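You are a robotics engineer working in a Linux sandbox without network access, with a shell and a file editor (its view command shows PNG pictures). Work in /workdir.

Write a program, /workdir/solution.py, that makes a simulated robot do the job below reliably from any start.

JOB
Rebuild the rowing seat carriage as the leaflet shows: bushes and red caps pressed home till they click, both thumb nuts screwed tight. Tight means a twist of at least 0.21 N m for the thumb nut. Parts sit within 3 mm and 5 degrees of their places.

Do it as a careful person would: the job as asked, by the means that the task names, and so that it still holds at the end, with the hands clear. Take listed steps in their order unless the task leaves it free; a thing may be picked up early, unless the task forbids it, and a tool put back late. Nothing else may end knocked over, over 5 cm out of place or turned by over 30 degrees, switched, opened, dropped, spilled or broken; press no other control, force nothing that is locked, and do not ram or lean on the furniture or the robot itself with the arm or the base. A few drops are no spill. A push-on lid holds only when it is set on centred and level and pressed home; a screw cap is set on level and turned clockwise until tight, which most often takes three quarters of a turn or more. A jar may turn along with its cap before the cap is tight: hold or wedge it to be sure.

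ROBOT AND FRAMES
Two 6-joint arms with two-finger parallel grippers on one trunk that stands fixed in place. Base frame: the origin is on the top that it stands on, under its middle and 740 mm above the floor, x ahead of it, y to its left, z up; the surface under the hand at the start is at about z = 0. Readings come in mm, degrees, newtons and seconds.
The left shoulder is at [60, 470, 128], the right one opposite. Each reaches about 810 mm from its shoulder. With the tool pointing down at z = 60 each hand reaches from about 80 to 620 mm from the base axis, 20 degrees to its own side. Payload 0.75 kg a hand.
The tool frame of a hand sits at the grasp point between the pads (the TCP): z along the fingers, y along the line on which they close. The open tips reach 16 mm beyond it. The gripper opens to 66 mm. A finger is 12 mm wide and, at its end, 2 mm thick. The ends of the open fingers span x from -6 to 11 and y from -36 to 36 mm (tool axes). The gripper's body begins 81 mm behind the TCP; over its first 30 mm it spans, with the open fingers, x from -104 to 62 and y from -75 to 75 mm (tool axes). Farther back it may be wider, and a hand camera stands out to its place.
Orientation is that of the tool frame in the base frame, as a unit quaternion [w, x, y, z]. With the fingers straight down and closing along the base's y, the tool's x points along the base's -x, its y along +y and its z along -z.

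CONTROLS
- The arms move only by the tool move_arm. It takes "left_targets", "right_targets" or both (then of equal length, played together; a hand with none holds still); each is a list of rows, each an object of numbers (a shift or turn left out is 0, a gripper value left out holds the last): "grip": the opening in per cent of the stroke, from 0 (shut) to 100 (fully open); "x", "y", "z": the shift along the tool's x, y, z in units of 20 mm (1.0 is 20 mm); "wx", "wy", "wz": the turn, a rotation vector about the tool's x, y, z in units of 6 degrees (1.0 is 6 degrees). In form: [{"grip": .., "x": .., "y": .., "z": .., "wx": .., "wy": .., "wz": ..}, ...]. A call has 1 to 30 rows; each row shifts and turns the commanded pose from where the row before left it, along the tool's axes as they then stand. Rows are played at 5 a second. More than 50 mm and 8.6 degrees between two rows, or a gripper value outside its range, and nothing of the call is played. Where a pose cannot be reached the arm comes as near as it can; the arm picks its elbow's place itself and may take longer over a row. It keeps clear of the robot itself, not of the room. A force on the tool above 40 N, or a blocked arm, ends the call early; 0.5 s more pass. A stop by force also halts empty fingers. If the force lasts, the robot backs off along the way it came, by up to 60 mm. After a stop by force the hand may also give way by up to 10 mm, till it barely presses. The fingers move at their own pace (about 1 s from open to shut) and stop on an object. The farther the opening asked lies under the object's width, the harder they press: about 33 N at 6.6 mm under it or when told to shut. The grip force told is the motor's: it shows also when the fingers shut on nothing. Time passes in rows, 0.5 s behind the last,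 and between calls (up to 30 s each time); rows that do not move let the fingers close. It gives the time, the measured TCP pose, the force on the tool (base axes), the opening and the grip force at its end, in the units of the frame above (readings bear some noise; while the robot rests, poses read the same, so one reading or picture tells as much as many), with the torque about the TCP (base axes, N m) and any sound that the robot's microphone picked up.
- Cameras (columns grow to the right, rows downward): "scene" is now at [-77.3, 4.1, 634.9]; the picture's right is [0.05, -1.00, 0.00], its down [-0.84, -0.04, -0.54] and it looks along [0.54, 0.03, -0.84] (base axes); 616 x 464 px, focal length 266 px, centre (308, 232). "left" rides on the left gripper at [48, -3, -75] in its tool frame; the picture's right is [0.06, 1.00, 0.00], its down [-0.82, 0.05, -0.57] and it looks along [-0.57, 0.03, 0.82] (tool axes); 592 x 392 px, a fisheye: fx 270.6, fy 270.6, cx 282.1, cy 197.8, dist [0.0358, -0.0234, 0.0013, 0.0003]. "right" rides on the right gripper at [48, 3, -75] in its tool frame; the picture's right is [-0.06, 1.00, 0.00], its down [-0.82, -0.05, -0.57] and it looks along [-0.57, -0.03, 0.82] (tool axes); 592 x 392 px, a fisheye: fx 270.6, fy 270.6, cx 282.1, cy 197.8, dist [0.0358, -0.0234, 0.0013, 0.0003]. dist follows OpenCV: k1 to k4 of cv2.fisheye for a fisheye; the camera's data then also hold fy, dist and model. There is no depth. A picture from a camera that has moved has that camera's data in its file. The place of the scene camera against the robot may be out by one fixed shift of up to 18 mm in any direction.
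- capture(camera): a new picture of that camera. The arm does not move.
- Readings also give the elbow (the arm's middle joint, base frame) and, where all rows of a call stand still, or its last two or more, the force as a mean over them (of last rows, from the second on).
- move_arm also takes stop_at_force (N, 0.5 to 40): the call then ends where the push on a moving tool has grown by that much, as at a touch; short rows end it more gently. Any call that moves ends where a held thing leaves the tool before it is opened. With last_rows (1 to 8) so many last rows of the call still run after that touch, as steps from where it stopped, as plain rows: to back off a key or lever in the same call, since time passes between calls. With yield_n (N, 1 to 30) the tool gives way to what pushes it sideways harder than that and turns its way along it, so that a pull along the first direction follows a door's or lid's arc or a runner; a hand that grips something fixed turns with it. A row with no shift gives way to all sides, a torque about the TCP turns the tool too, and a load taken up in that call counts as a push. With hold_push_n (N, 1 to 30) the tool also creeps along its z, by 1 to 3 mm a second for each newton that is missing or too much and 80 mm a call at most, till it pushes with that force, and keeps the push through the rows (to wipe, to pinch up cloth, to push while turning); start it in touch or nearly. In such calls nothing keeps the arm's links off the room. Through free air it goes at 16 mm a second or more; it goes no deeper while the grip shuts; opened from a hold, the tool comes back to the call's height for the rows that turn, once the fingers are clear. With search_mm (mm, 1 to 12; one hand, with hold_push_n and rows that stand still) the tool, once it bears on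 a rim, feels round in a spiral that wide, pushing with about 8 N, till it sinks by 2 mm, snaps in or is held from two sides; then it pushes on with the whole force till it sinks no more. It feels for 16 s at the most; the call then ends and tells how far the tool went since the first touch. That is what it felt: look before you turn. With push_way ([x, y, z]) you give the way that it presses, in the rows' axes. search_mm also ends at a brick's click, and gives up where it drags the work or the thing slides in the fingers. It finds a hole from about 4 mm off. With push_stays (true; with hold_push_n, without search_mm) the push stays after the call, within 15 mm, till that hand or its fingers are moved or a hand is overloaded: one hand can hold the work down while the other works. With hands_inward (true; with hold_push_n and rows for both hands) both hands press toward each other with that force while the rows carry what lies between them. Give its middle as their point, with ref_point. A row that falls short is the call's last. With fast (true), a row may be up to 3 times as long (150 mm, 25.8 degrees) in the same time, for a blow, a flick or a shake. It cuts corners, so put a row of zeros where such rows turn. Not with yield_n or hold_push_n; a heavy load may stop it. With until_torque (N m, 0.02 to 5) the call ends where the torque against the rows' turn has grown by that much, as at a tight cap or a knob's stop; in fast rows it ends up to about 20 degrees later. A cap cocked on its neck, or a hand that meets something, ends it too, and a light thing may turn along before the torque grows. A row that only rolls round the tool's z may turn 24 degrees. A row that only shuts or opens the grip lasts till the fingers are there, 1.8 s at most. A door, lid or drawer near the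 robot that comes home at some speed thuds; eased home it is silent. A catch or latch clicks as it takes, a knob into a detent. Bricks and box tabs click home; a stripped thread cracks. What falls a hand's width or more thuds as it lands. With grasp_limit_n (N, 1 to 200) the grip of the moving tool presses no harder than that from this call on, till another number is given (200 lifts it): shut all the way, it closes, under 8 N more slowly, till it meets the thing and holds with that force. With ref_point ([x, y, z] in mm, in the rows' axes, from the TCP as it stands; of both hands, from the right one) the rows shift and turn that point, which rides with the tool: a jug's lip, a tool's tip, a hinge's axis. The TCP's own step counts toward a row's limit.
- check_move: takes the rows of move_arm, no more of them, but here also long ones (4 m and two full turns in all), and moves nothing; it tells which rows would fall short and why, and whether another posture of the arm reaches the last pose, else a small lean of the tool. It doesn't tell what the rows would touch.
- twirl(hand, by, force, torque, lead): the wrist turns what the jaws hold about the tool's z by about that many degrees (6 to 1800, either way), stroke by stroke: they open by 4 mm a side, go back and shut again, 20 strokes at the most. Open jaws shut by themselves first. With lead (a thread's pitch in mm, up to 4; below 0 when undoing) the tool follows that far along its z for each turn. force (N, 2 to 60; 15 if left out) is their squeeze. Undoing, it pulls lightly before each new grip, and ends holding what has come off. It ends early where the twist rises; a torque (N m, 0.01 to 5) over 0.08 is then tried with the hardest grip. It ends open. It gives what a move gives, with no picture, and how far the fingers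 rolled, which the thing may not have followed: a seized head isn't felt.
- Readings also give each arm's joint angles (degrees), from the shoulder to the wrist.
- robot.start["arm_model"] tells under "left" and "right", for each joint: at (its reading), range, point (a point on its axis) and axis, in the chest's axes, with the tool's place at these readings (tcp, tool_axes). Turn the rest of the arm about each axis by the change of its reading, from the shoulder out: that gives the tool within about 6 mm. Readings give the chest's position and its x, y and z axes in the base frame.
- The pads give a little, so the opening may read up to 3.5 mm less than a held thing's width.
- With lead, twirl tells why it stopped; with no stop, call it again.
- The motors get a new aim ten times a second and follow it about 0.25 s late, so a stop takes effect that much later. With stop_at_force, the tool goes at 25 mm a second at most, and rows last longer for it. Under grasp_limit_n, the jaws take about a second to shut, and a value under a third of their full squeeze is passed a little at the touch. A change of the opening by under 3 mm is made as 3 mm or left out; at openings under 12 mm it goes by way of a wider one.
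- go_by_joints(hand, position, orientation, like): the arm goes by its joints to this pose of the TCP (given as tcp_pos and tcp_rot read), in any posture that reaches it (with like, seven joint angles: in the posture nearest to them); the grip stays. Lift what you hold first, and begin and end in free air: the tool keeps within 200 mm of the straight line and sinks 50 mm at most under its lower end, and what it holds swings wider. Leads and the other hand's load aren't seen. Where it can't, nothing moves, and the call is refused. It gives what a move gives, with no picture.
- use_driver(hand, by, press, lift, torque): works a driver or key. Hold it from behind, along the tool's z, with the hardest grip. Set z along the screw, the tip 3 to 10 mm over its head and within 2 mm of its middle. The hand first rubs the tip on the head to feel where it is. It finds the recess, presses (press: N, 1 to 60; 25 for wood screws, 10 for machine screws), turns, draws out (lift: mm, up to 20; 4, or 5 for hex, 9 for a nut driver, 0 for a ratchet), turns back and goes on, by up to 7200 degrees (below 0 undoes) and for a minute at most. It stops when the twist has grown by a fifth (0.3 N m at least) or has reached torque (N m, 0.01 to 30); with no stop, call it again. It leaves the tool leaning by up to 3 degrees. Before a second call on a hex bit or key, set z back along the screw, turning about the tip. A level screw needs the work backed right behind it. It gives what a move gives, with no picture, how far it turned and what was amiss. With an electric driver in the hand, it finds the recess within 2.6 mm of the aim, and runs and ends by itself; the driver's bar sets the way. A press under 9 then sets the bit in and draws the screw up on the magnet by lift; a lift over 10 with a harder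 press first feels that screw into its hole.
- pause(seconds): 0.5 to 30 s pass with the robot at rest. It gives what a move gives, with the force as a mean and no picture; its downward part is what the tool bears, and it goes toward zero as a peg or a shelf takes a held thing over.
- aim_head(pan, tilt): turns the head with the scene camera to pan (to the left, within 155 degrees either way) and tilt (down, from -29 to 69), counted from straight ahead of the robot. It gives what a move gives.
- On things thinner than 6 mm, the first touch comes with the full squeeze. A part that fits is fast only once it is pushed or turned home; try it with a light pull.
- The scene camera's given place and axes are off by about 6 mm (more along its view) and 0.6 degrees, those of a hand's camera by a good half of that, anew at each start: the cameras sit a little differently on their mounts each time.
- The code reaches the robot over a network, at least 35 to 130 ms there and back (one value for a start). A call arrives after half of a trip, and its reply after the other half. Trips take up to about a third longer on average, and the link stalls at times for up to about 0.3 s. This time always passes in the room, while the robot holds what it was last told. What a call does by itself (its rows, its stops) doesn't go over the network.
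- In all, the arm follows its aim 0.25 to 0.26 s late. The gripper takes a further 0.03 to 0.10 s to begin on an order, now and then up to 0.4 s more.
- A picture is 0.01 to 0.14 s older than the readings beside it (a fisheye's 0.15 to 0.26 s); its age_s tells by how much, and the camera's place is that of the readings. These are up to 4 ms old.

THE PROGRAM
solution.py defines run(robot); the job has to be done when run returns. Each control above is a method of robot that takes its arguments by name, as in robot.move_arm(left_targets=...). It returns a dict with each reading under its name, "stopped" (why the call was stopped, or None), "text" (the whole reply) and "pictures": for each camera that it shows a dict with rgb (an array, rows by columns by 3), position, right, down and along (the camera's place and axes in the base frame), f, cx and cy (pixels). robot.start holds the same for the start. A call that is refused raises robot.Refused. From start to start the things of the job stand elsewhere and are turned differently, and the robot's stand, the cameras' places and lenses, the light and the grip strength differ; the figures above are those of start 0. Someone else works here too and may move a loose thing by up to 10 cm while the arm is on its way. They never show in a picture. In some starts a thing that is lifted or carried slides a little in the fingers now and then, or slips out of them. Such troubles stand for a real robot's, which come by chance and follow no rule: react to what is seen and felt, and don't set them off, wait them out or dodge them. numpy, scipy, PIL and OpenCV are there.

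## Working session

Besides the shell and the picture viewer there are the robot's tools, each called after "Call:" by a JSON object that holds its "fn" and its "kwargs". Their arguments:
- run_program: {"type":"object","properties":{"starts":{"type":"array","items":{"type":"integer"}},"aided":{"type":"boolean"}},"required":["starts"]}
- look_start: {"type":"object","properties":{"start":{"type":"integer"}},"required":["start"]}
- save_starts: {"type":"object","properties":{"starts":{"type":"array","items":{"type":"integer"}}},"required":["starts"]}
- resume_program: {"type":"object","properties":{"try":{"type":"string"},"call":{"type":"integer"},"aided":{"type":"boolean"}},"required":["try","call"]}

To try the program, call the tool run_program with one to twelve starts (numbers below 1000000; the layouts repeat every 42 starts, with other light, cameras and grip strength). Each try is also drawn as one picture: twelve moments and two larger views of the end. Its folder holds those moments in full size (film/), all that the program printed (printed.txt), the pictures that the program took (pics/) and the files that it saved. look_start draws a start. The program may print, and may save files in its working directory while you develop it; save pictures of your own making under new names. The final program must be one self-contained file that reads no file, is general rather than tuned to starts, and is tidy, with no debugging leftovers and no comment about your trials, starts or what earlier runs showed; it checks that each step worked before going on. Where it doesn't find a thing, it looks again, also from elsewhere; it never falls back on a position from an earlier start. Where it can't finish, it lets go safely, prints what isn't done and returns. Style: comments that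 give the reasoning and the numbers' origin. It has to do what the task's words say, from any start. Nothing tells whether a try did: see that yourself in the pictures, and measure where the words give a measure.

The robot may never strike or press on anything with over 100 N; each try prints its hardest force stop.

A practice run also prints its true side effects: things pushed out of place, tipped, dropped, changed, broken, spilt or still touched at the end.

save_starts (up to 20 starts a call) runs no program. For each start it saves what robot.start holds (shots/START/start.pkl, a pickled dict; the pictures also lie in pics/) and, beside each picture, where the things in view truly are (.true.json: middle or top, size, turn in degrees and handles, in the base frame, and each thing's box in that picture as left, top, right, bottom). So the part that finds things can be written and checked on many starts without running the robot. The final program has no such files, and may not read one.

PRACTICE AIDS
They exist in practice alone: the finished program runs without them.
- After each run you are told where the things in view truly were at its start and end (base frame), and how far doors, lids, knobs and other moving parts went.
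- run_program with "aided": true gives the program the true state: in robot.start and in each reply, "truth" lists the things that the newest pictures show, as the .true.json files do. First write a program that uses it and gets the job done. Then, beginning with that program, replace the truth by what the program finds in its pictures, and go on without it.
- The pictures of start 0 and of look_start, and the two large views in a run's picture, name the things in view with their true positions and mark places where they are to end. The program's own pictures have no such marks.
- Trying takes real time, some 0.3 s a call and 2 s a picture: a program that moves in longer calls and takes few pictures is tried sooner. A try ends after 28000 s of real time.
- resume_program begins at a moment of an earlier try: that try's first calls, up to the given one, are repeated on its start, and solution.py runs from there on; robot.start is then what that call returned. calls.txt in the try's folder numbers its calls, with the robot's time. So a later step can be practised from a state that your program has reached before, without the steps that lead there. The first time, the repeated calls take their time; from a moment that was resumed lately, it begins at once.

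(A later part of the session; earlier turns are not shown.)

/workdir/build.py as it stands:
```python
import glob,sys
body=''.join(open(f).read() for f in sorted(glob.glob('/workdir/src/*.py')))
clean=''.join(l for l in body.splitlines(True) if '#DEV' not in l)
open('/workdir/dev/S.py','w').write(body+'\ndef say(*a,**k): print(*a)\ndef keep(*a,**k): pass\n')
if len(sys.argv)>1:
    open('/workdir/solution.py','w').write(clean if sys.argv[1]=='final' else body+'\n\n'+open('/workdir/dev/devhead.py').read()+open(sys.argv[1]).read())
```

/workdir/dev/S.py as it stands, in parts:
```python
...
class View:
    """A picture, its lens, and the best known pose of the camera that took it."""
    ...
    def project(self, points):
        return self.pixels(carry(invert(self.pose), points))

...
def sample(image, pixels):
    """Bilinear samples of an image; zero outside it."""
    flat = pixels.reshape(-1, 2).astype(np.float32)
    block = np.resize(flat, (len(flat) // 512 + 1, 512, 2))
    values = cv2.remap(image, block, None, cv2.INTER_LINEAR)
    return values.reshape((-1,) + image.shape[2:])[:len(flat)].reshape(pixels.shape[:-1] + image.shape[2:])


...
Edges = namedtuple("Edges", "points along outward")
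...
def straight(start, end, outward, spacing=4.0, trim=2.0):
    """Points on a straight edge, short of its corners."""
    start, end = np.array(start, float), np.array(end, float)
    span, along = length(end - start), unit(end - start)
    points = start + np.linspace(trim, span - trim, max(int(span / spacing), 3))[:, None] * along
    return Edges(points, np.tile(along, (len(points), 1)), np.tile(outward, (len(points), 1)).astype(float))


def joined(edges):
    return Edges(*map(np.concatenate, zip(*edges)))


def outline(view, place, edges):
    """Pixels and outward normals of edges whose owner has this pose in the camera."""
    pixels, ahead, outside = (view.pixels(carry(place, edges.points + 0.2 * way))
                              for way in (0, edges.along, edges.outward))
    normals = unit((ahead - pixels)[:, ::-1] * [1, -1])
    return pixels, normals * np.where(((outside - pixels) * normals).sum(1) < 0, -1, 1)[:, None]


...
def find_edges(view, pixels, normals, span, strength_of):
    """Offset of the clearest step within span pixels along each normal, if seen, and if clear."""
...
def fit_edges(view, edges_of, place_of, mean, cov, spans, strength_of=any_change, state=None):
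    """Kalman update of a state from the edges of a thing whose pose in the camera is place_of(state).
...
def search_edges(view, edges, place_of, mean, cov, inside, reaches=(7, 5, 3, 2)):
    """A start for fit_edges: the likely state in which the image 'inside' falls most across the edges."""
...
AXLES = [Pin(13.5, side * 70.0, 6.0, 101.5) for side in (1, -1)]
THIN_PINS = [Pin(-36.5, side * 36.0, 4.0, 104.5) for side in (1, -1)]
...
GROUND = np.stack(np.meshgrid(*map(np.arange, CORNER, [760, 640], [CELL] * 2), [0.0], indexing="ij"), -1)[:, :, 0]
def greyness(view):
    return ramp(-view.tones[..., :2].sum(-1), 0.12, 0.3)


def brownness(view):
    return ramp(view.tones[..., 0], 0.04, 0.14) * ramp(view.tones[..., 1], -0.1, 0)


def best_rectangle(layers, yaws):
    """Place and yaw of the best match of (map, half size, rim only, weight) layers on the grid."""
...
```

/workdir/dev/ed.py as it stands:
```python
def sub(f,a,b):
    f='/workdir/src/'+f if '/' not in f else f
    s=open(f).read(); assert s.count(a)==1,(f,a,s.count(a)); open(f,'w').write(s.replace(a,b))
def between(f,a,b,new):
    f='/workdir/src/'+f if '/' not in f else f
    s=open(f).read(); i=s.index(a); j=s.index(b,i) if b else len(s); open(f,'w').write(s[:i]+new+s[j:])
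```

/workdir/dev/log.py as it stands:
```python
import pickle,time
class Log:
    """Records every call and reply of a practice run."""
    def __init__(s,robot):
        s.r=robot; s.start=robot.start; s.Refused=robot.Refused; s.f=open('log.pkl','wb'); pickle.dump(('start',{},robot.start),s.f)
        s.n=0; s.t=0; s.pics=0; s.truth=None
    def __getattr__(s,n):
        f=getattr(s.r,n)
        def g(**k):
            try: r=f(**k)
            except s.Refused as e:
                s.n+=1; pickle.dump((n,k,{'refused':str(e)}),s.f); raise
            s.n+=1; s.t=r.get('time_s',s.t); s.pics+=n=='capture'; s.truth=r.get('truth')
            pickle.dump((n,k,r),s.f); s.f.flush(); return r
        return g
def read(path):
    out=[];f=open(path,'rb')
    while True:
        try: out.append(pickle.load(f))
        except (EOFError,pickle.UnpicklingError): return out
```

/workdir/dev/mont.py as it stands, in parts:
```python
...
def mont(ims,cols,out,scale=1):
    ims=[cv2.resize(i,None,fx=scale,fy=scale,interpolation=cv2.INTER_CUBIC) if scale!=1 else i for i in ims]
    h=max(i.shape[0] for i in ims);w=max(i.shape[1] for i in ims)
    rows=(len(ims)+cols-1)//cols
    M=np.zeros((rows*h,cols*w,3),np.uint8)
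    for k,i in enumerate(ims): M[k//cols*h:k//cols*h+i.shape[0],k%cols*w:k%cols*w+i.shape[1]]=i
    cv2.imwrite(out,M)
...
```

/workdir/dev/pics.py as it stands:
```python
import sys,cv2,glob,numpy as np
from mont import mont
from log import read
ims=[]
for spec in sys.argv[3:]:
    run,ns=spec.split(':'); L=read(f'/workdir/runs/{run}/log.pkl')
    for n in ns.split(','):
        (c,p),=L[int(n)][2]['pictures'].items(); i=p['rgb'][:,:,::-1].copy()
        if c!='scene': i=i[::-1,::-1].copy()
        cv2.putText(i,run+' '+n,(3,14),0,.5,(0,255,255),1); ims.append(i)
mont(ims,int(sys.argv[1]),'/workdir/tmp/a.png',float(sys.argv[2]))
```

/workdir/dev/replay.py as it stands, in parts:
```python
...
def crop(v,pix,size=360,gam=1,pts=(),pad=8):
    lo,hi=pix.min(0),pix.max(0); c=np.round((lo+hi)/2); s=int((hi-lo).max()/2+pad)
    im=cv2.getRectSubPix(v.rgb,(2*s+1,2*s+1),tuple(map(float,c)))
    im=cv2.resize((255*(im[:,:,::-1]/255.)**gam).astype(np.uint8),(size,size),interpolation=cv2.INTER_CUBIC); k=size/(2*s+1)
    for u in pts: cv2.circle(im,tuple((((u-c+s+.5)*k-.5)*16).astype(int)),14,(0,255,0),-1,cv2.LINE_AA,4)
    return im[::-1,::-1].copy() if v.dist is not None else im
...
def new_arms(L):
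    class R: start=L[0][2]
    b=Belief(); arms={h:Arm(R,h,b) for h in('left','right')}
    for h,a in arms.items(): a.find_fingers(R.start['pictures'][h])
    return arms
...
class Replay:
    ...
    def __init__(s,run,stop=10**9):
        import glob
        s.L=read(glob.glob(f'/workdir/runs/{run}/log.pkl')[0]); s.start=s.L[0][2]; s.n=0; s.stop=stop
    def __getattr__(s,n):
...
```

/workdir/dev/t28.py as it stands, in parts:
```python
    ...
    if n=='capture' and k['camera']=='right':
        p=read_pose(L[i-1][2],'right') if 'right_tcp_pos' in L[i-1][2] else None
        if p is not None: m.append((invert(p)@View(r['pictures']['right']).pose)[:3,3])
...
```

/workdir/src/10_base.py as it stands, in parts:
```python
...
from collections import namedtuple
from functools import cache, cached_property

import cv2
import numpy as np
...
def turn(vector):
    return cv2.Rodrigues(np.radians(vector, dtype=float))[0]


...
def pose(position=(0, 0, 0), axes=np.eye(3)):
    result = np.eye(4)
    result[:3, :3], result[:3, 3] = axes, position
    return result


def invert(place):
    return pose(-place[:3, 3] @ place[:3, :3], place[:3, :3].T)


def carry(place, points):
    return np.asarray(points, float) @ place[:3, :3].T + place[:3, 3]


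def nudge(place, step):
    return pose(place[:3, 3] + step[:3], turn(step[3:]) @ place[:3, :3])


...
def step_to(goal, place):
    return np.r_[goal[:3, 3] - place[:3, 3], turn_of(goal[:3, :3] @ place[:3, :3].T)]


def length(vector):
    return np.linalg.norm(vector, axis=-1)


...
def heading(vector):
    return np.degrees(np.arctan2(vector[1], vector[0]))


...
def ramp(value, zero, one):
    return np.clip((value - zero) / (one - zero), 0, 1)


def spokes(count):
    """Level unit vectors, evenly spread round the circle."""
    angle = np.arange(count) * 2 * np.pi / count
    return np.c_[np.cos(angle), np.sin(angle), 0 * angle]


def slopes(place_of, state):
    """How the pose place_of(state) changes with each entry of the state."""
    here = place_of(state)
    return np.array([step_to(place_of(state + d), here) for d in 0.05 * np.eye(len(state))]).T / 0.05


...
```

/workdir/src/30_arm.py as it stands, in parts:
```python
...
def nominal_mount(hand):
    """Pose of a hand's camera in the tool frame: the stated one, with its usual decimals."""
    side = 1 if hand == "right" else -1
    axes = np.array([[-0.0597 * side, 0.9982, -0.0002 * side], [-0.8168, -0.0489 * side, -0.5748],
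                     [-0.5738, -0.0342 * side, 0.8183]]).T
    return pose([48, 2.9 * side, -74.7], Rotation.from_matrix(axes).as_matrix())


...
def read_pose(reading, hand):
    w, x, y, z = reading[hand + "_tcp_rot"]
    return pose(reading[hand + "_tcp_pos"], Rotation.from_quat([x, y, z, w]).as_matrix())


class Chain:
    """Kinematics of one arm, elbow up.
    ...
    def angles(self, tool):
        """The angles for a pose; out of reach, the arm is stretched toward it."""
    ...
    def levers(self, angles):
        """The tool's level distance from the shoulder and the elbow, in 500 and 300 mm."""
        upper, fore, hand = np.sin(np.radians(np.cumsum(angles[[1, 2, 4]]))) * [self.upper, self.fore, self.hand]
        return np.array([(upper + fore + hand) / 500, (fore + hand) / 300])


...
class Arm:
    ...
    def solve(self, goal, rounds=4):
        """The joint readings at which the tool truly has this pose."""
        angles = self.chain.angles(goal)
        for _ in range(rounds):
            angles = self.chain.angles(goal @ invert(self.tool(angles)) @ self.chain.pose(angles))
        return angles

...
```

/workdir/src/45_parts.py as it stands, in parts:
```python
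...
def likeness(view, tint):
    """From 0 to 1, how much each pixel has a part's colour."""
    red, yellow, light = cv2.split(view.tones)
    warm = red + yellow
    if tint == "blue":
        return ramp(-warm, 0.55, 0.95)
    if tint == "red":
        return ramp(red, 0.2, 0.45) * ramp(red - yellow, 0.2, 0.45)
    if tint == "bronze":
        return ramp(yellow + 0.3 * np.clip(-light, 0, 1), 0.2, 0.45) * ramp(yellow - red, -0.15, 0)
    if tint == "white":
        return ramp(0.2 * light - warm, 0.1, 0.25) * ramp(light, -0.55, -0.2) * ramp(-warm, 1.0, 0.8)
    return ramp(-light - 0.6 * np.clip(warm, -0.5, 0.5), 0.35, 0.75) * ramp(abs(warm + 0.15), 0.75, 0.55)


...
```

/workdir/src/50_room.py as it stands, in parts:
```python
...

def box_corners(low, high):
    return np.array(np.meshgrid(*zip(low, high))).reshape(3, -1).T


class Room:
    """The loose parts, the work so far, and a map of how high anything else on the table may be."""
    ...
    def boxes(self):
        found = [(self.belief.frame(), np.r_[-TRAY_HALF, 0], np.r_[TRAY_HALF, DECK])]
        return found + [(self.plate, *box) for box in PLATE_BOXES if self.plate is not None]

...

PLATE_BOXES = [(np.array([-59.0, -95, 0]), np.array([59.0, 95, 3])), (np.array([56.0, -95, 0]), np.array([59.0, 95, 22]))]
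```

```bash
cd /workdir/dev && python3 pics.py 3 1.0 015_start0:21,23,25,27 015_start3:21,23,25,27 015_start7:21,23,25,27; cat mont.py
```

```text
import cv2,sys,numpy as np
def mont(ims,cols,out,scale=1):
    ims=[cv2.resize(i,None,fx=scale,fy=scale,interpolation=cv2.INTER_CUBIC) if scale!=1 else i for i in ims]
    h=max(i.shape[0] for i in ims);w=max(i.shape[1] for i in ims)
    rows=(len(ims)+cols-1)//cols
    M=np.zeros((rows*h,cols*w,3),np.uint8)
    for k,i in enumerate(ims): M[k//cols*h:k//cols*h+i.shape[0],k%cols*w:k%cols*w+i.shape[1]]=i
    cv2.imwrite(out,M)
if __name__=='__main__':
    out,cols,scale=sys.argv[1],int(sys.argv[2]),float(sys.argv[3])
    ims=[]
    for f in sys.argv[4:]:
        i=cv2.imread(f); cv2.putText(i,f.split('/')[-1][:-4],(3,14),0,.45,(0,255,255),1); ims.append(i)
    mont(ims,cols,out,scale)
```

View /workdir/tmp/a.png

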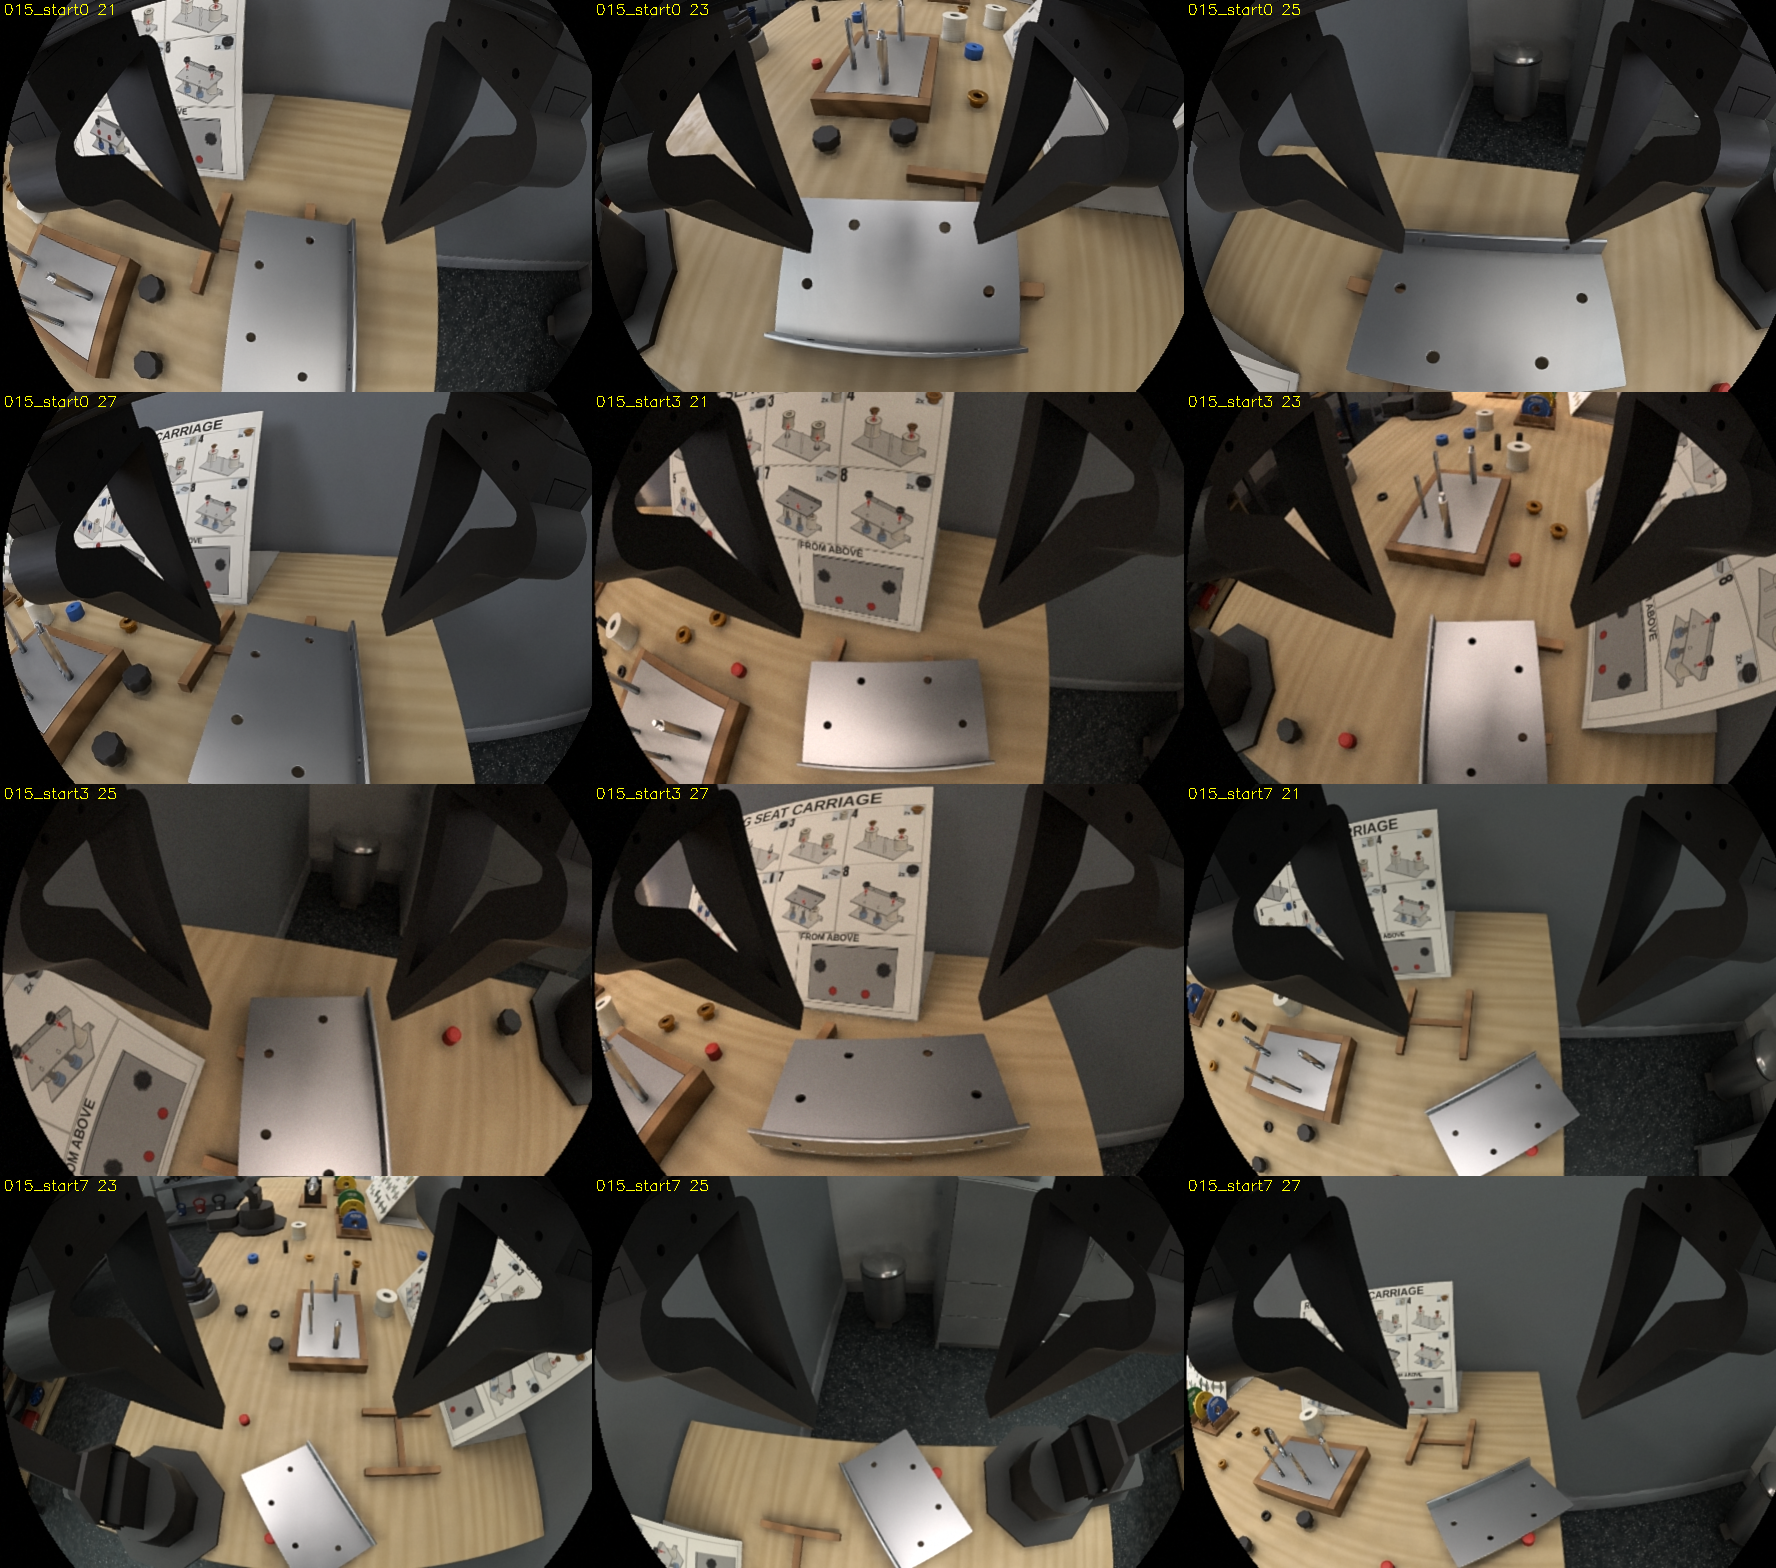

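```bash
cd /workdir/dev && cat > t30.py <<'E'
from replay import *
import glob
def recon(L,h,H):
    cmd=None; out=[]; last=L[0][2]; ch=Chain(L[0][2],h); prevq=None
    for i,(n,k,r) in enumerate(L):
        if n=='go_by_joints' and k['hand']==h and 'refused' not in r:
            w,x,y,z=k['orientation']; cmd=pose(k['position'],Rotation.from_quat([x,y,z,w]).as_matrix()); age=0
        elif n=='move_arm' and h+'_targets' in k and cmd is not None:
            A=read_pose(last,h)[:3,:3] if H=='meas' else cmd[:3,:3]; qs=[ch.angles(cmd)]
            for row in k[h+'_targets']:
                s=np.array([20*row.get(a,0) for a in 'xyz']); w=np.array([6*row.get(a,0) for a in('wx','wy','wz')])
                f={'turnfirst':1,'mid':.5}.get(H,0)
                cmd=pose(cmd[:3,3]+A@turn(f*w)@s,cmd[:3,:3]@turn(w)); A=A@turn(w); qs.append(ch.angles(cmd))
            age+=1
            if r['stopped'] or 'hold_push_n' in k: cmd=None
            else:
                qs=np.array(qs); q=ch.angles(read_pose(r,h)); way=np.zeros(6)
                for j in range(6):
                    d=qs[-1,j]-qs[::-1,j]; big=np.flatnonzero(abs(d)>1.5); way[j]=np.sign(d[big[0]]) if len(big) else 0
                out.append((i,age,q,q-qs[-1],way,ch.levers(q)))
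        elif n=='twirl': cmd=None
        if h+'_tcp_pos' in r: last=r
    return out
for H in('now','meas','turnfirst','mid'):
    res=[]
    for run in sorted(glob.glob('/workdir/runs/01[45]*')):
        L=read(run+'/log.pkl')
        for h in('left','right'):
            o=recon(L,h,H); o=[x for x in o if abs(x[3]).max()<6]
            if len(o)<15: continue
            rr=[]
            for j in range(5):
                use=[x for x in o if x[4][j]!=0]
                A=np.array([[1,x[4][j],x[5][0],x[5][1]] for x in use]); b=np.array([x[3][j] for x in use])
                c=np.linalg.lstsq(A,b,rcond=None)[0]; rr.append(np.std(b-A@c))
            res.append(rr)
    print(H,np.median(res,0),np.mean(res,0))
L=read('/workdir/runs/015_start0/log.pkl')
for x in recon(L,'right','now')[:45]: print(x[0],x[1],x[2].round(0),x[3],x[4])
E
python3 t30.py
```

```text
now [0.15 0.44 0.59 0.02 0.41] [0.16 0.41 0.62 0.04 0.4 ]
meas [0.27 0.67 1.64 0.1  1.17] [0.3  0.8  1.65 0.08 1.23]
turnfirst [1.37 1.5  1.45 0.   0.8 ] [1.24 1.46 1.41 0.03 0.76]
mid [1.12 1.5  1.55 0.08 0.64] [1.09 1.34 1.48 0.14 0.76]
12 1 [56. 32. 60.  0. 88. -0.] [-0.51  0.22  1.77  0.1  -0.38  0.11] [ 1.  1. -1.  0. -1.  0.]
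14 2 [62. 25. 72. -5. 77. 55.] [-0.22  1.69  0.05  0.28  0.04 -0.46] [ 1. -1.  1. -1. -1.  1.]
16 3 [ 40.  16.  89.  27.  65. -67.] [ 0.25  1.36  0.02 -0.44  0.16  0.19] [-1. -1.  1.  1. -1. -1.]
18 4 [ -0. -21.  88.   0. 113.  -0.] [-0.25  0.31  0.78  0.28 -0.14 -0.83] [-1. -1. -1. -1.  1.  1.]
20 5 [11.  7. 88.  3. 86.  3.] [-0.23  0.15  0.8  -0.12  0.14 -0.15] [ 1.  1.  0.  1. -1.  1.]
22 6 [ 11.  10.  98.   3.  72. -87.] [ 0.28  0.53 -0.07 -0.07  0.07  0.43] [ 0.  1.  1.  0. -1. -1.]
24 7 [11.  9. 98.  3. 72. 93.] [ 0.16  0.19  0.06 -0.16  0.12 -0.11] [ 0.  1.  1.  0. -1.  1.]
26 8 [ 11. -21. 126.   3.  49.   3.] [-0.12  0.55  0.22  0.17  0.02  0.29] [ 0. -1.  1.  0. -1. -1.]
28 9 [70. 64. 19.  3. 96.  3.] [-0.3  -0.14  2.84  0.06 -1.24  0.15] [ 1.  1. -1.  0.  1.  0.]
30 10 [70. 66. 25.  3. 89.  3.] [-0.25  0.22  1.12 -0.38 -0.54 -0.29] [ 0.  1.  1.  0. -1.  0.]
32 11 [70. 67. 27.  3. 87.  3.] [ 0.09  0.87  0.29 -0.01  0.05  0.09] [ 0.  0.  1.  0. -1.  0.]
38 1 [ 58.  49.  40.   3.  91. 152.] [ 0.23  1.65  0.87  0.03 -0.36 -0.55] [-1. -1.  1.  0. -1.  1.]
40 2 [ 58.  48.  44.   3.  88. 152.] [ 0.16  1.76  0.7   0.11 -0.22 -0.53] [ 0.  0.  1.  0. -1.  0.]
41 3 [ 58.  48.  43.   3.  88. 152.] [ 0.15  1.73  0.8   0.01 -0.19 -0.47] [0. 0. 0. 0. 0. 0.]
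42 4 [ 58.  48.  43.   3.  88. 152.] [ 0.17  1.7   0.07 -0.17  0.23 -0.46] [0. 0. 0. 0. 0. 0.]
43 5 [ 58.  51.  53.   3.  76. 152.] [ 0.15  0.74 -0.56 -0.16  0.67 -0.27] [ 0.  1.  1.  0. -1.  0.]
44 6 [ 58.  51.  53.   3.  76. 152.] [ 0.14  0.85 -0.53 -0.16  0.53 -0.21] [0. 0. 0. 0. 0. 0.]
45 7 [ 58.  49.  40.   3.  92. 153.] [ 0.16  1.49  1.83 -0.16 -0.49 -0.04] [ 0. -1. -1.  0.  1.  0.]
47 8 [  0. -21.  88.  -0. 113.  -0.] [ 0.32  0.3   0.49  0.06 -0.45  0.21] [-1. -1.  1. -1.  1. -1.]
66 9 [74. 55. 37.  3. 88.  3.] [-0.31  0.39  1.77  0.04 -0.51 -0.26] [ 1.  1. -1.  1. -1.  1.]
68 10 [74. 55. 38.  3. 87.  3.] [-0.5   0.51  0.31  0.14 -0.34  0.22] [0. 0. 1. 0. 0. 0.]
70 11 [74. 56. 40.  3. 84.  3.] [-0.33  0.59  0.27  0.26 -0.45  0.17] [ 0.  0.  1.  0. -1.  0.]
71 12 [74. 57. 42.  3. 80.  3.] [-0.3   1.01 -0.54 -0.02  0.23 -0.4 ] [ 0.  0.  1.  0. -1.  0.]
72 13 [74. 57. 43.  3. 80.  3.] [-0.26  1.01 -0.23 -0.06  0.24 -0.36] [0. 0. 0. 0. 0. 0.]
73 14 [74. 57. 39.  3. 85.  3.] [-0.26  2.3   0.26 -0.04  0.27 -0.31] [ 0.  0. -1.  0.  1.  0.]
75 15 [58. 51. 32.  4. 98. 76.] [ 0.15  2.57 -0.11 -0.06 -0.2  -0.69] [-1. -1.  1.  0. -1.  1.]
77 16 [58. 51. 36.  4. 94. 77.] [-0.39  2.62 -0.4   0.29 -0.06 -0.17] [ 0.  0.  1.  0. -1.  0.]
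78 17 [58. 50. 37.  3. 94. 76.] [-0.27  2.39  0.17  0.08 -0.34  0.08] [0. 0. 0. 0. 0. 0.]
79 18 [58. 51. 48.  4. 81. 77.] [ 0.21  0.75 -0.4  -0.08  0.12 -0.33] [ 0.  1.  1.  0. -1.  0.]
80 19 [58. 51. 49.  3. 81. 77.] [ 0.24  0.82  0.12 -0.26 -0.31 -0.05] [0. 0. 0. 0. 0. 0.]
81 20 [58. 50. 39.  4. 91. 77.] [ 0.2   2.    1.29  0.14 -0.55 -0.06] [ 0. -1. -1.  0.  1.  0.]
83 21 [39. 46. 53.  3. 81.  3.] [ 0.36  2.23 -0.16 -0.02 -0.17  0.59] [-1. -1.  1.  0. -1. -1.]
85 22 [39. 48. 57.  3. 75.  3.] [-0.32  0.71 -0.11 -0.24 -0.16  0.4 ] [ 0.  1.  1.  0. -1.  0.]
87 23 [39. 49. 59.  3. 72.  3.] [-0.15  0.68 -0.26 -0.26 -0.05  0.44] [ 0.  0.  1.  0. -1.  0.]
88 24 [39. 50. 60.  3. 70.  3.] [ 0.36  0.9  -0.52 -0.3   0.13  0.19] [ 0.  0.  0.  0. -1.  0.]
89 25 [39. 50. 60.  3. 71.  3.] [ 0.37  0.96 -0.51 -0.33  0.32  0.35] [0. 0. 0. 0. 0. 0.]
90 26 [39. 49. 57.  3. 75.  3.] [ 0.32  2.39  0.5  -0.15  0.2   0.3 ] [ 0. -1. -1.  0.  1.  0.]
92 27 [ 58.  49.  38.   3.  93. 152.] [-0.34  2.31  0.19  0.12 -0.38 -0.6 ] [ 1. -1.  1.  0. -1.  1.]
94 28 [ 58.  49.  42.   3.  89. 152.] [-0.29  2.64 -0.58 -0.01  0.12 -0.47] [ 0.  0.  1.  0. -1.  0.]
95 29 [ 58.  49.  43.   3.  89. 152.] [-0.25  2.35  0.1   0.07 -0.5  -0.3 ] [0. 0. 0. 0. 0. 0.]
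108 1 [  0. -21.  88.  -0. 113.   0.] [ 0.58  0.64 -0.16  0.03 -0.21  0.54] [-1. -1.  1. -1.  1. -1.]
126 2 [74. 56. 34.  3. 90.  3.] [-0.49  1.57 -1.38 -0.03  1.45 -0.4 ] [ 1.  1. -1.  1. -1.  1.]
128 3 [74. 56. 41.  3. 83.  3.] [-0.57  1.21 -0.42  0.02  0.28  0.24] [ 0.  0.  1.  0. -1.  0.]
130 4 [74. 56. 43.  3. 80.  3.] [-0.49  1.98 -1.13 -0.2   0.76 -0.45] [ 0.  0.  1.  0. -1.  0.]
131 5 [74. 56. 44.  3. 79.  3.] [-0.49  2.04 -0.45 -0.17 -0.   -0.49] [0. 0. 0. 0. 0. 0.]
```

```bash
cd /workdir && cat > src/47_plate.py <<'E'


# ------------------------------------------------------------------ the side plate

class Plate:
    """The side plate. Its axes: origin in the middle of its underside, x toward the flange, y along its length."""

    name, tint, flutes = "side plate", "grey", 0
    half = np.array([59.0, 95.0])
    thickness, height, hole = 3.0, 22.0, 4.5

    def __init__(self):
        self.boxes = [(np.r_[-self.half, 0], np.r_[self.half, self.thickness]),
                      (np.r_[self.half[0] - self.thickness, -self.half[1], 0], np.r_[self.half, self.height])]
        sheet = np.array([[x, y, 0] for x in np.linspace(-1, 1, 7) for y in np.linspace(-1, 1, 11)]) * np.r_[self.half, 0]
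        self.hull = np.vstack([sheet, sheet[-11:] + self.height * Z])

    def edges(self, place):
        """The outline and the holes, for a camera in which the plate has this pose."""
        eye, ring = invert(place)[:3, 3], spokes(14)
        found = [Edges([pin.x, pin.y, self.thickness] + self.hole * ring, np.cross(Z, ring), -ring) for pin in AXLES + THIN_PINS]
        for low, high in self.boxes:
            for start, end in combinations(box_corners(low, high), 2):
                # The two faces that meet in an edge of the outline: one is seen and one is not.
                faces = np.where(start == high, 1, -1) * (start == end)
                if abs(faces).sum() == 2 and ((eye - start) * faces > 0).sum() == 1 and length(end - start) > 5:
                    found.append(straight(start, end, faces, 6, 3.5))
        edges = joined(found)
        hidden = np.zeros(len(edges.points), bool)
        for box in self.boxes:
            entry, leave = np.sort([(corner - edges.points) / (eye - edges.points + 1e-9) for corner in box], axis=0)
            hidden |= np.maximum(entry.max(1), 0.002) < leave.min(1)
        return Edges(*(part[~hidden] for part in edges))


PLATE = Plate()


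def spot_plate(view, where):
    """Rough place and yaw of a grey sheet with wood all round it, within the cells 'where'. None if there is none."""
    pixels = view.project(GROUND + 12 * Z)
    grey = sample(likeness(view, PLATE.tint) * view.usable, pixels) * where
    wood = sample(np.maximum(view.table, brownness(view)) * view.usable, pixels)
    score, place, yaw = best_rectangle([(grey - wood, PLATE.half, 0, 1), (wood - grey, PLATE.half + 18, 16, 1)],
                                       range(-90, 90, 6))
    return pose([*place, 9], turn(Z * yaw)) if score > 0.8 else None
E
python3 - <<'E'
import sys; sys.path.insert(0,'/workdir/dev')
from ed import *
sub('10_base.py','from functools import cache, cached_property\n','from functools import cache, cached_property\nfrom itertools import combinations\n')
sub('10_base.py','def slopes(','''def box_corners(low, high):
    return np.array(np.meshgrid(*zip(low, high))).reshape(3, -1).T


def slopes(''')
sub('50_room.py','''def box_corners(low, high):
    return np.array(np.meshgrid(*zip(low, high))).reshape(3, -1).T


''','')
between('50_room.py','\n\nPLATE_BOXES =',None,'')
sub('50_room.py','PLATE_BOXES if','PLATE.boxes if')
sub('45_parts.py','''    if tint == "blue":''','''    if tint == "grey":
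        return greyness(view) * ramp(light, -1.3, -0.9)
    if tint == "blue":''')
E
python3 build.py && cd dev && cat > t31.py <<'E'
from replay import *
from mont import mont
import time
def kept_views(run,tag):
    L=read(f'/workdir/runs/{run}/log.pkl'); out=[]
    for k in read(f'/workdir/runs/{run}/kept.pkl'):
        if k['tag']!=tag: continue
        (c,p),=L[k['n']][2]['pictures'].items(); v=View(p); v.pose=k['pose']; v.usable=np.unpackbits(k['usable'])[:v.usable.size].reshape(v.usable.shape).astype(np.float32); v.n=k['n']; out.append((v,k))
    return out
if __name__=='__main__':
  ims=[]
  for s in(0,3,7):
    for v,k in kept_views(f'015_start{s}','plate'):
        t=time.time(); fits=[]
        for yaw in(0,180):
            place=k['place']@pose(axes=turn(Z*yaw)); po=lambda st:invert(v.pose)@nudge(place,st)
            mean,cov=np.zeros(6),np.diag(np.square([8,8,8,6,6,4.]))
            st=search_edges(v,PLATE.edges(po(mean)),po,mean,cov,likeness(v,'grey'),(12,8,5,3,2))
            f=fit_edges(v,PLATE.edges,po,mean,cov,(5,3,2,1.5),state=st); fits.append((f.share,nudge(place,f.state),f))
        b=max(fits,key=lambda x:x[0]); P=b[1]
        print(s,v.n,[round(x[0],2) for x in fits],b[2].count,carry(P,[0,0,11]),P[:3,2]*57.3,round(heading(P[:3,0]),1),step_to(P,k['place'])[:3],round(time.time()-t,2))
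        c=invert(v.pose)@P; px=v.pixels(carry(c,PLATE.edges(c).points)); ims.append(crop(v,np.clip(px,0,[592,392]),450,.8,px))
  mont(ims,4,'/workdir/tmp/a.png')
E
python3 t31.py
```

```text
0 21 [np.float64(0.92), np.float64(0.47)] 138 [ 385.08 -386.88   25.77] [ -1.29 -12.02  56.01] -84.2 [-2.68 15.43  6.02] 0.52
0 23 [np.float64(0.94), np.float64(0.45)] 141 [ 384.54 -385.57   27.21] [ -0.43 -11.75  56.08] -84.1 [-3.38 16.68  7.44] 0.5
0 25 [np.float64(0.86), np.float64(0.25)] 125 [ 384.57 -387.66   27.27] [ -0.03 -13.25  55.75] -84.2 [-3.42 14.88  7.56] 0.52
0 27 [np.float64(0.94), np.float64(0.5)] 138 [ 386.08 -387.04   26.36] [ -0.54 -12.99  55.81] -84.3 [-1.82 15.45  6.65] 0.49
3 21 [np.float64(0.43), np.float64(0.96)] 162 [ 442.5  -358.06   27.46] [ 0.41  0.77 57.29] -166.7 [-5.58  1.79  7.46] 0.44
3 23 [np.float64(0.57), np.float64(0.99)] 136 [ 441.59 -356.74   25.95] [-0.08  0.02 57.3 ] -166.7 [-6.39  3.26  5.95] 0.44
3 25 [np.float64(0.53), np.float64(0.92)] 126 [ 442.49 -358.55   27.05] [ 1.01  0.62 57.29] -166.8 [-5.71  1.33  7.05] 0.5
3 27 [np.float64(0.41), np.float64(0.55)] 218 [ 452.05 -356.61   27.19] [ 5.37  1.39 57.03] -166.6 [3.02 3.12 7.24] 0.48
7 21 [np.float64(0.9), np.float64(0.58)] 153 [ 291.87 -453.62   19.35] [ 5.75  5.67 56.73] 32.6 [ -5.23 -10.71  -0.54] 0.6
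7 23 [np.float64(1.0), np.float64(0.58)] 146 [ 291.49 -453.67   16.48] [ 5.26  2.25 57.01] 32.5 [ -5.52 -10.11  -3.46] 0.5
7 25 [np.float64(0.96), np.float64(0.58)] 152 [ 288.93 -454.24   19.28] [ 3.72  1.98 57.14] 32.5 [ -7.78 -10.62  -0.69] 0.49
7 27 [np.float64(0.79), np.float64(0.53)] 160 [ 283.54 -460.84   14.58] [ 9.41  8.75 55.84] 31.2 [-14.27 -18.52  -5.14] 0.45
```

View /workdir/tmp/a.png

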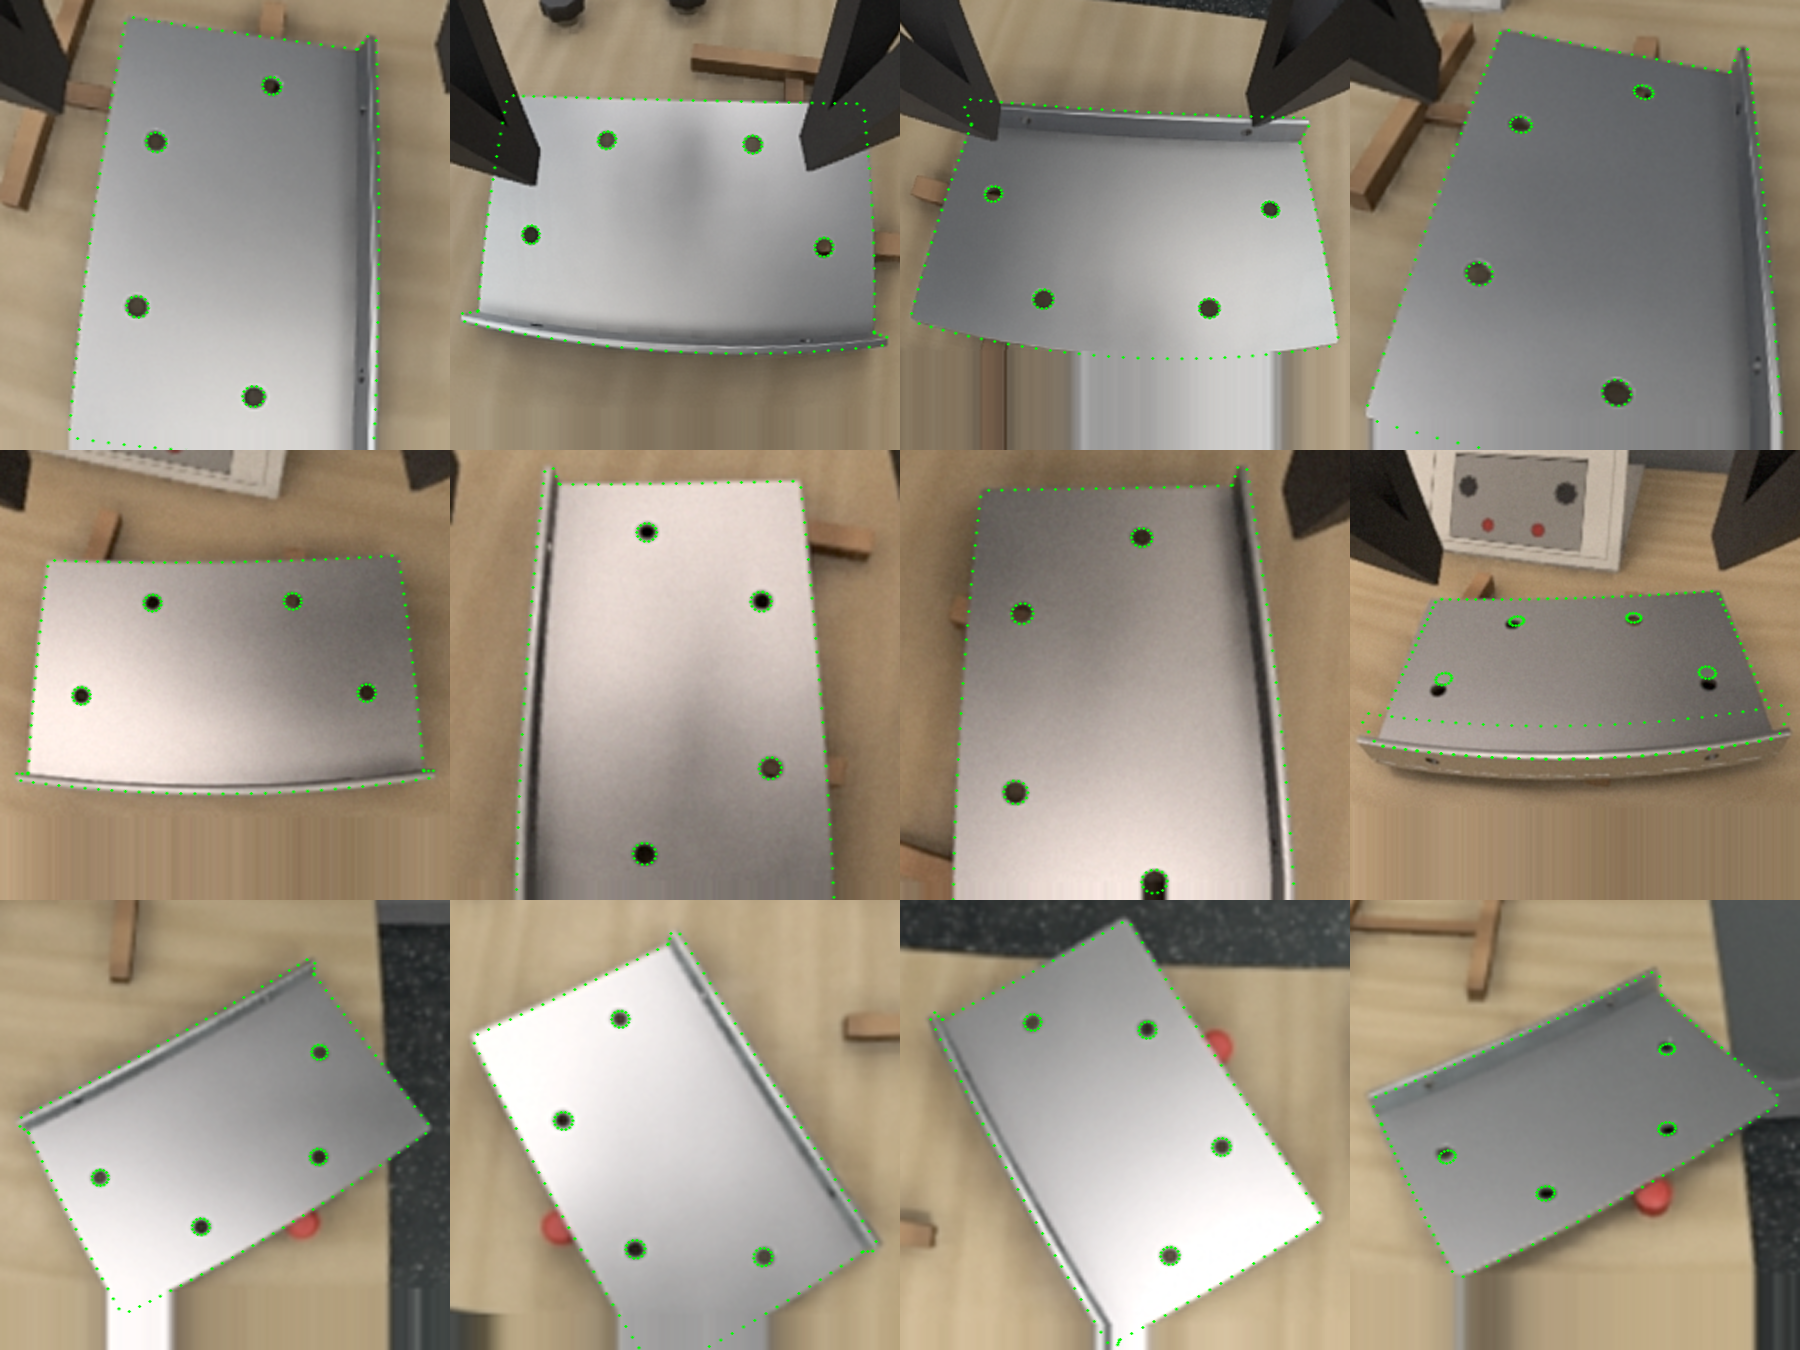

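```bash
cd /workdir/dev && cat > t32.py <<'E'
from t31 import *
items=[]
for s in(0,3):
    for v,k in kept_views(f'015_start{s}','plate'):
        fits=[]
        for yaw in(0,180):
            place=k['place']@pose(axes=turn(Z*yaw)); po=lambda st:invert(v.pose)@nudge(place,st)
            mean,cov=np.zeros(6),np.diag(np.square([8,8,8,6,6,4.]))
            st=search_edges(v,PLATE.edges(po(mean)),po,mean,cov,likeness(v,'grey'),(12,8,5,3,2))
            f=fit_edges(v,PLATE.edges,po,mean,cov,(5,3,2,1.5),state=st); fits.append((f.share,nudge(place,f.state)))
        b=max(fits,key=lambda x:x[0])
        if b[0]>.8: items.append([v,b[1]])
names='back_x half_y flange_x flange_h thick r_axle r_pin ax ay px py'.split()
def derivs(e):
    p=e.points; D=np.zeros((len(names),len(p),3))
    hole=np.array([min(range(4),key=lambda i:length(q[:2]-(AXLES+THIN_PINS)[i][:2])) if min(length(q[:2]-h[:2]) for h in AXLES+THIN_PINS)<5 else -1 for q in p])
    D[0,p[:,0]<-58.9,0]=-1; m=abs(p[:,1])>94.9; D[1,m,1]=np.sign(p[m,1]); D[2,p[:,0]>55.9,0]=1; D[3,p[:,2]>21.9,2]=1; D[4,p[:,2]==0,2]=-1
    for j,m in((5,(hole==0)|(hole==1)),(6,hole>1)): D[j,m]=-e.outward[m]
    for j,m in((7,(hole==0)|(hole==1)),(9,hole>1)): D[j,m,0]=1; D[j+1,m,1]=np.sign(p[m,1])
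    return D
P=len(names); p=np.zeros(P); psd=np.array([1,1,1,1,1,1,1,.01,.01,.5,.5])
for span in(2,1.5,1.5,1.5):
    H=np.zeros((P+6*len(items),)*2); g=np.zeros(len(H)); H[:P,:P]=np.diag(1/psd**2); g[:P]=-p/psd**2
    for i,(v,pl) in enumerate(items):
        c=invert(v.pose)@pl; e=PLATE.edges(c); D=derivs(e); e=e._replace(points=e.points+np.tensordot(p,D,1)); px,nm=outline(v,c,e); off,seen,clear=find_edges(v,px,nm,span,any_change)
        A=np.zeros((len(px),len(H))); A[:,:P]=np.array([((v.pixels(carry(c,e.points+.02*d))-px)*nm).sum(1)/.02 for d in D]).T
        s=slice(P+6*i,P+6*i+6); A[:,s]=np.array([((v.pixels(carry(invert(v.pose)@nudge(pl,d),e.points))-px)*nm).sum(1)/.02 for d in .02*np.eye(6)]).T
        w=clear/(1+(off/(.5*span))**2)**2*.3/.3**2; H+=A.T@(A*w[:,None]); g+=A.T@(w*off); H[s,s]+=np.eye(6)/100
    d=np.linalg.solve(H,g); p+=d[:P]
    for i,it in enumerate(items): it[1]=nudge(it[1],d[P+6*i:P+6*i+6])
print(*[f'{n} {a:.2f}±{b:.2f}' for n,a,b in zip(names,p,np.sqrt(np.diag(np.linalg.inv(H))))],sep='\n')
for v,pl in items: print(carry(pl,[0,0,11]),pl[:3,2]*57.3)
# stated mount
import glob
for run in sorted(glob.glob('/workdir/runs/01[345]*')):
    L=read(run+'/log.pkl'); out=[]; last=L[0][2]
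    for n,k,r in L:
        if 'right_tcp_pos' in r: last=r
        if n=='capture' and k['camera']=='right': out.append(step_to(View(r['pictures']['right']).pose@invert(nominal_mount('right')),read_pose(last,'right')))
    if out: print(run[-10:],np.median(out,0),np.std(out,0))
print([ (n,list(r)) for n,k,r in L if n=='capture'][0], {k:v for k,v in [r for n,k,r in L if n=='capture'][1]['pictures']['left'].items() if k!='rgb'})
E
python3 t32.py; grep -n "heard" -r /workdir/runs/015*/notes.txt | cut -c1-400; grep -h "left the tool" -r /workdir/runs/015*/notes.txt | cut -c1-300
```

```text
back_x -0.48±0.11
half_y -0.00±0.10
flange_x -0.10±0.13
flange_h -0.42±0.35
thick -0.64±0.89
r_axle -0.12±0.04
r_pin -0.09±0.04
ax -0.00±0.01
ay 0.00±0.01
px -0.07±0.09
py -0.00±0.06
[ 384.98 -387.01   26.61] [ -0.87 -12.77  55.85]
[ 384.55 -385.74   27.17] [ -0.28 -12.63  55.89]
[ 384.49 -387.71   27.21] [ -0.17 -13.26  55.74]
[ 385.51 -387.15   27.22] [ -0.27 -13.04  55.79]
[ 442.39 -358.12   28.02] [-0.33  0.57 57.3 ]
[ 441.66 -356.75   27.32] [-0.68  0.32 57.3 ]
[ 442.33 -358.48   27.52] [-0.04  0.5  57.3 ]
014_start0 [-0.5   0.38 -0.07 -0.07 -0.03  0.05] [0.18 0.18 0.11 0.04 0.04 0.05]
014_start2 [-1.06  0.34 -0.11 -0.01 -0.01 -0.01] [0.18 0.14 0.1  0.04 0.04 0.05]
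015_start0 [-0.57  0.39 -0.03 -0.08  0.01  0.03] [0.19 0.15 0.17 0.05 0.05 0.04]
015_start3 [ 0.85  0.76 -0.08  0.06  0.04 -0.02] [0.14 0.15 0.2  0.04 0.05 0.04]
015_start7 [ 0.91 -0.31 -0.01 -0.05  0.    0.02] [0.22 0.2  0.12 0.05 0.05 0.05]
('capture', ['stopped', 'text', 'taken', 'truth', 'pictures']) {'position': array([277.2,   6.8, 249.9]), 'right': array([ 0.88,  0.48, -0.01]), 'down': array([ 0.32, -0.55,  0.77]), 'along': array([ 0.36, -0.68, -0.64]), 'f': 270.6, 'cx': 282.1, 'cy': 197.8, 'fy': 270.6, 'dist': array([ 0.04, -0.02,  0.  ,  0.  ]), 'model': 'fisheye', 'age_s': 0.219}
/workdir/runs/015_start0/notes.txt:130:[195 p54 t354] cap None ["right joints allow a turn about the tool's z of: [160.0, -190.0]", 'heard: snap'] [-0.25, 0.1, 0.04] 17.30 [-36.9 -34.9 113.6]
<run_path>.Trouble: stopped in row 6 (right hand): the held thing left the tool; the commanded pose is now the measured one
```

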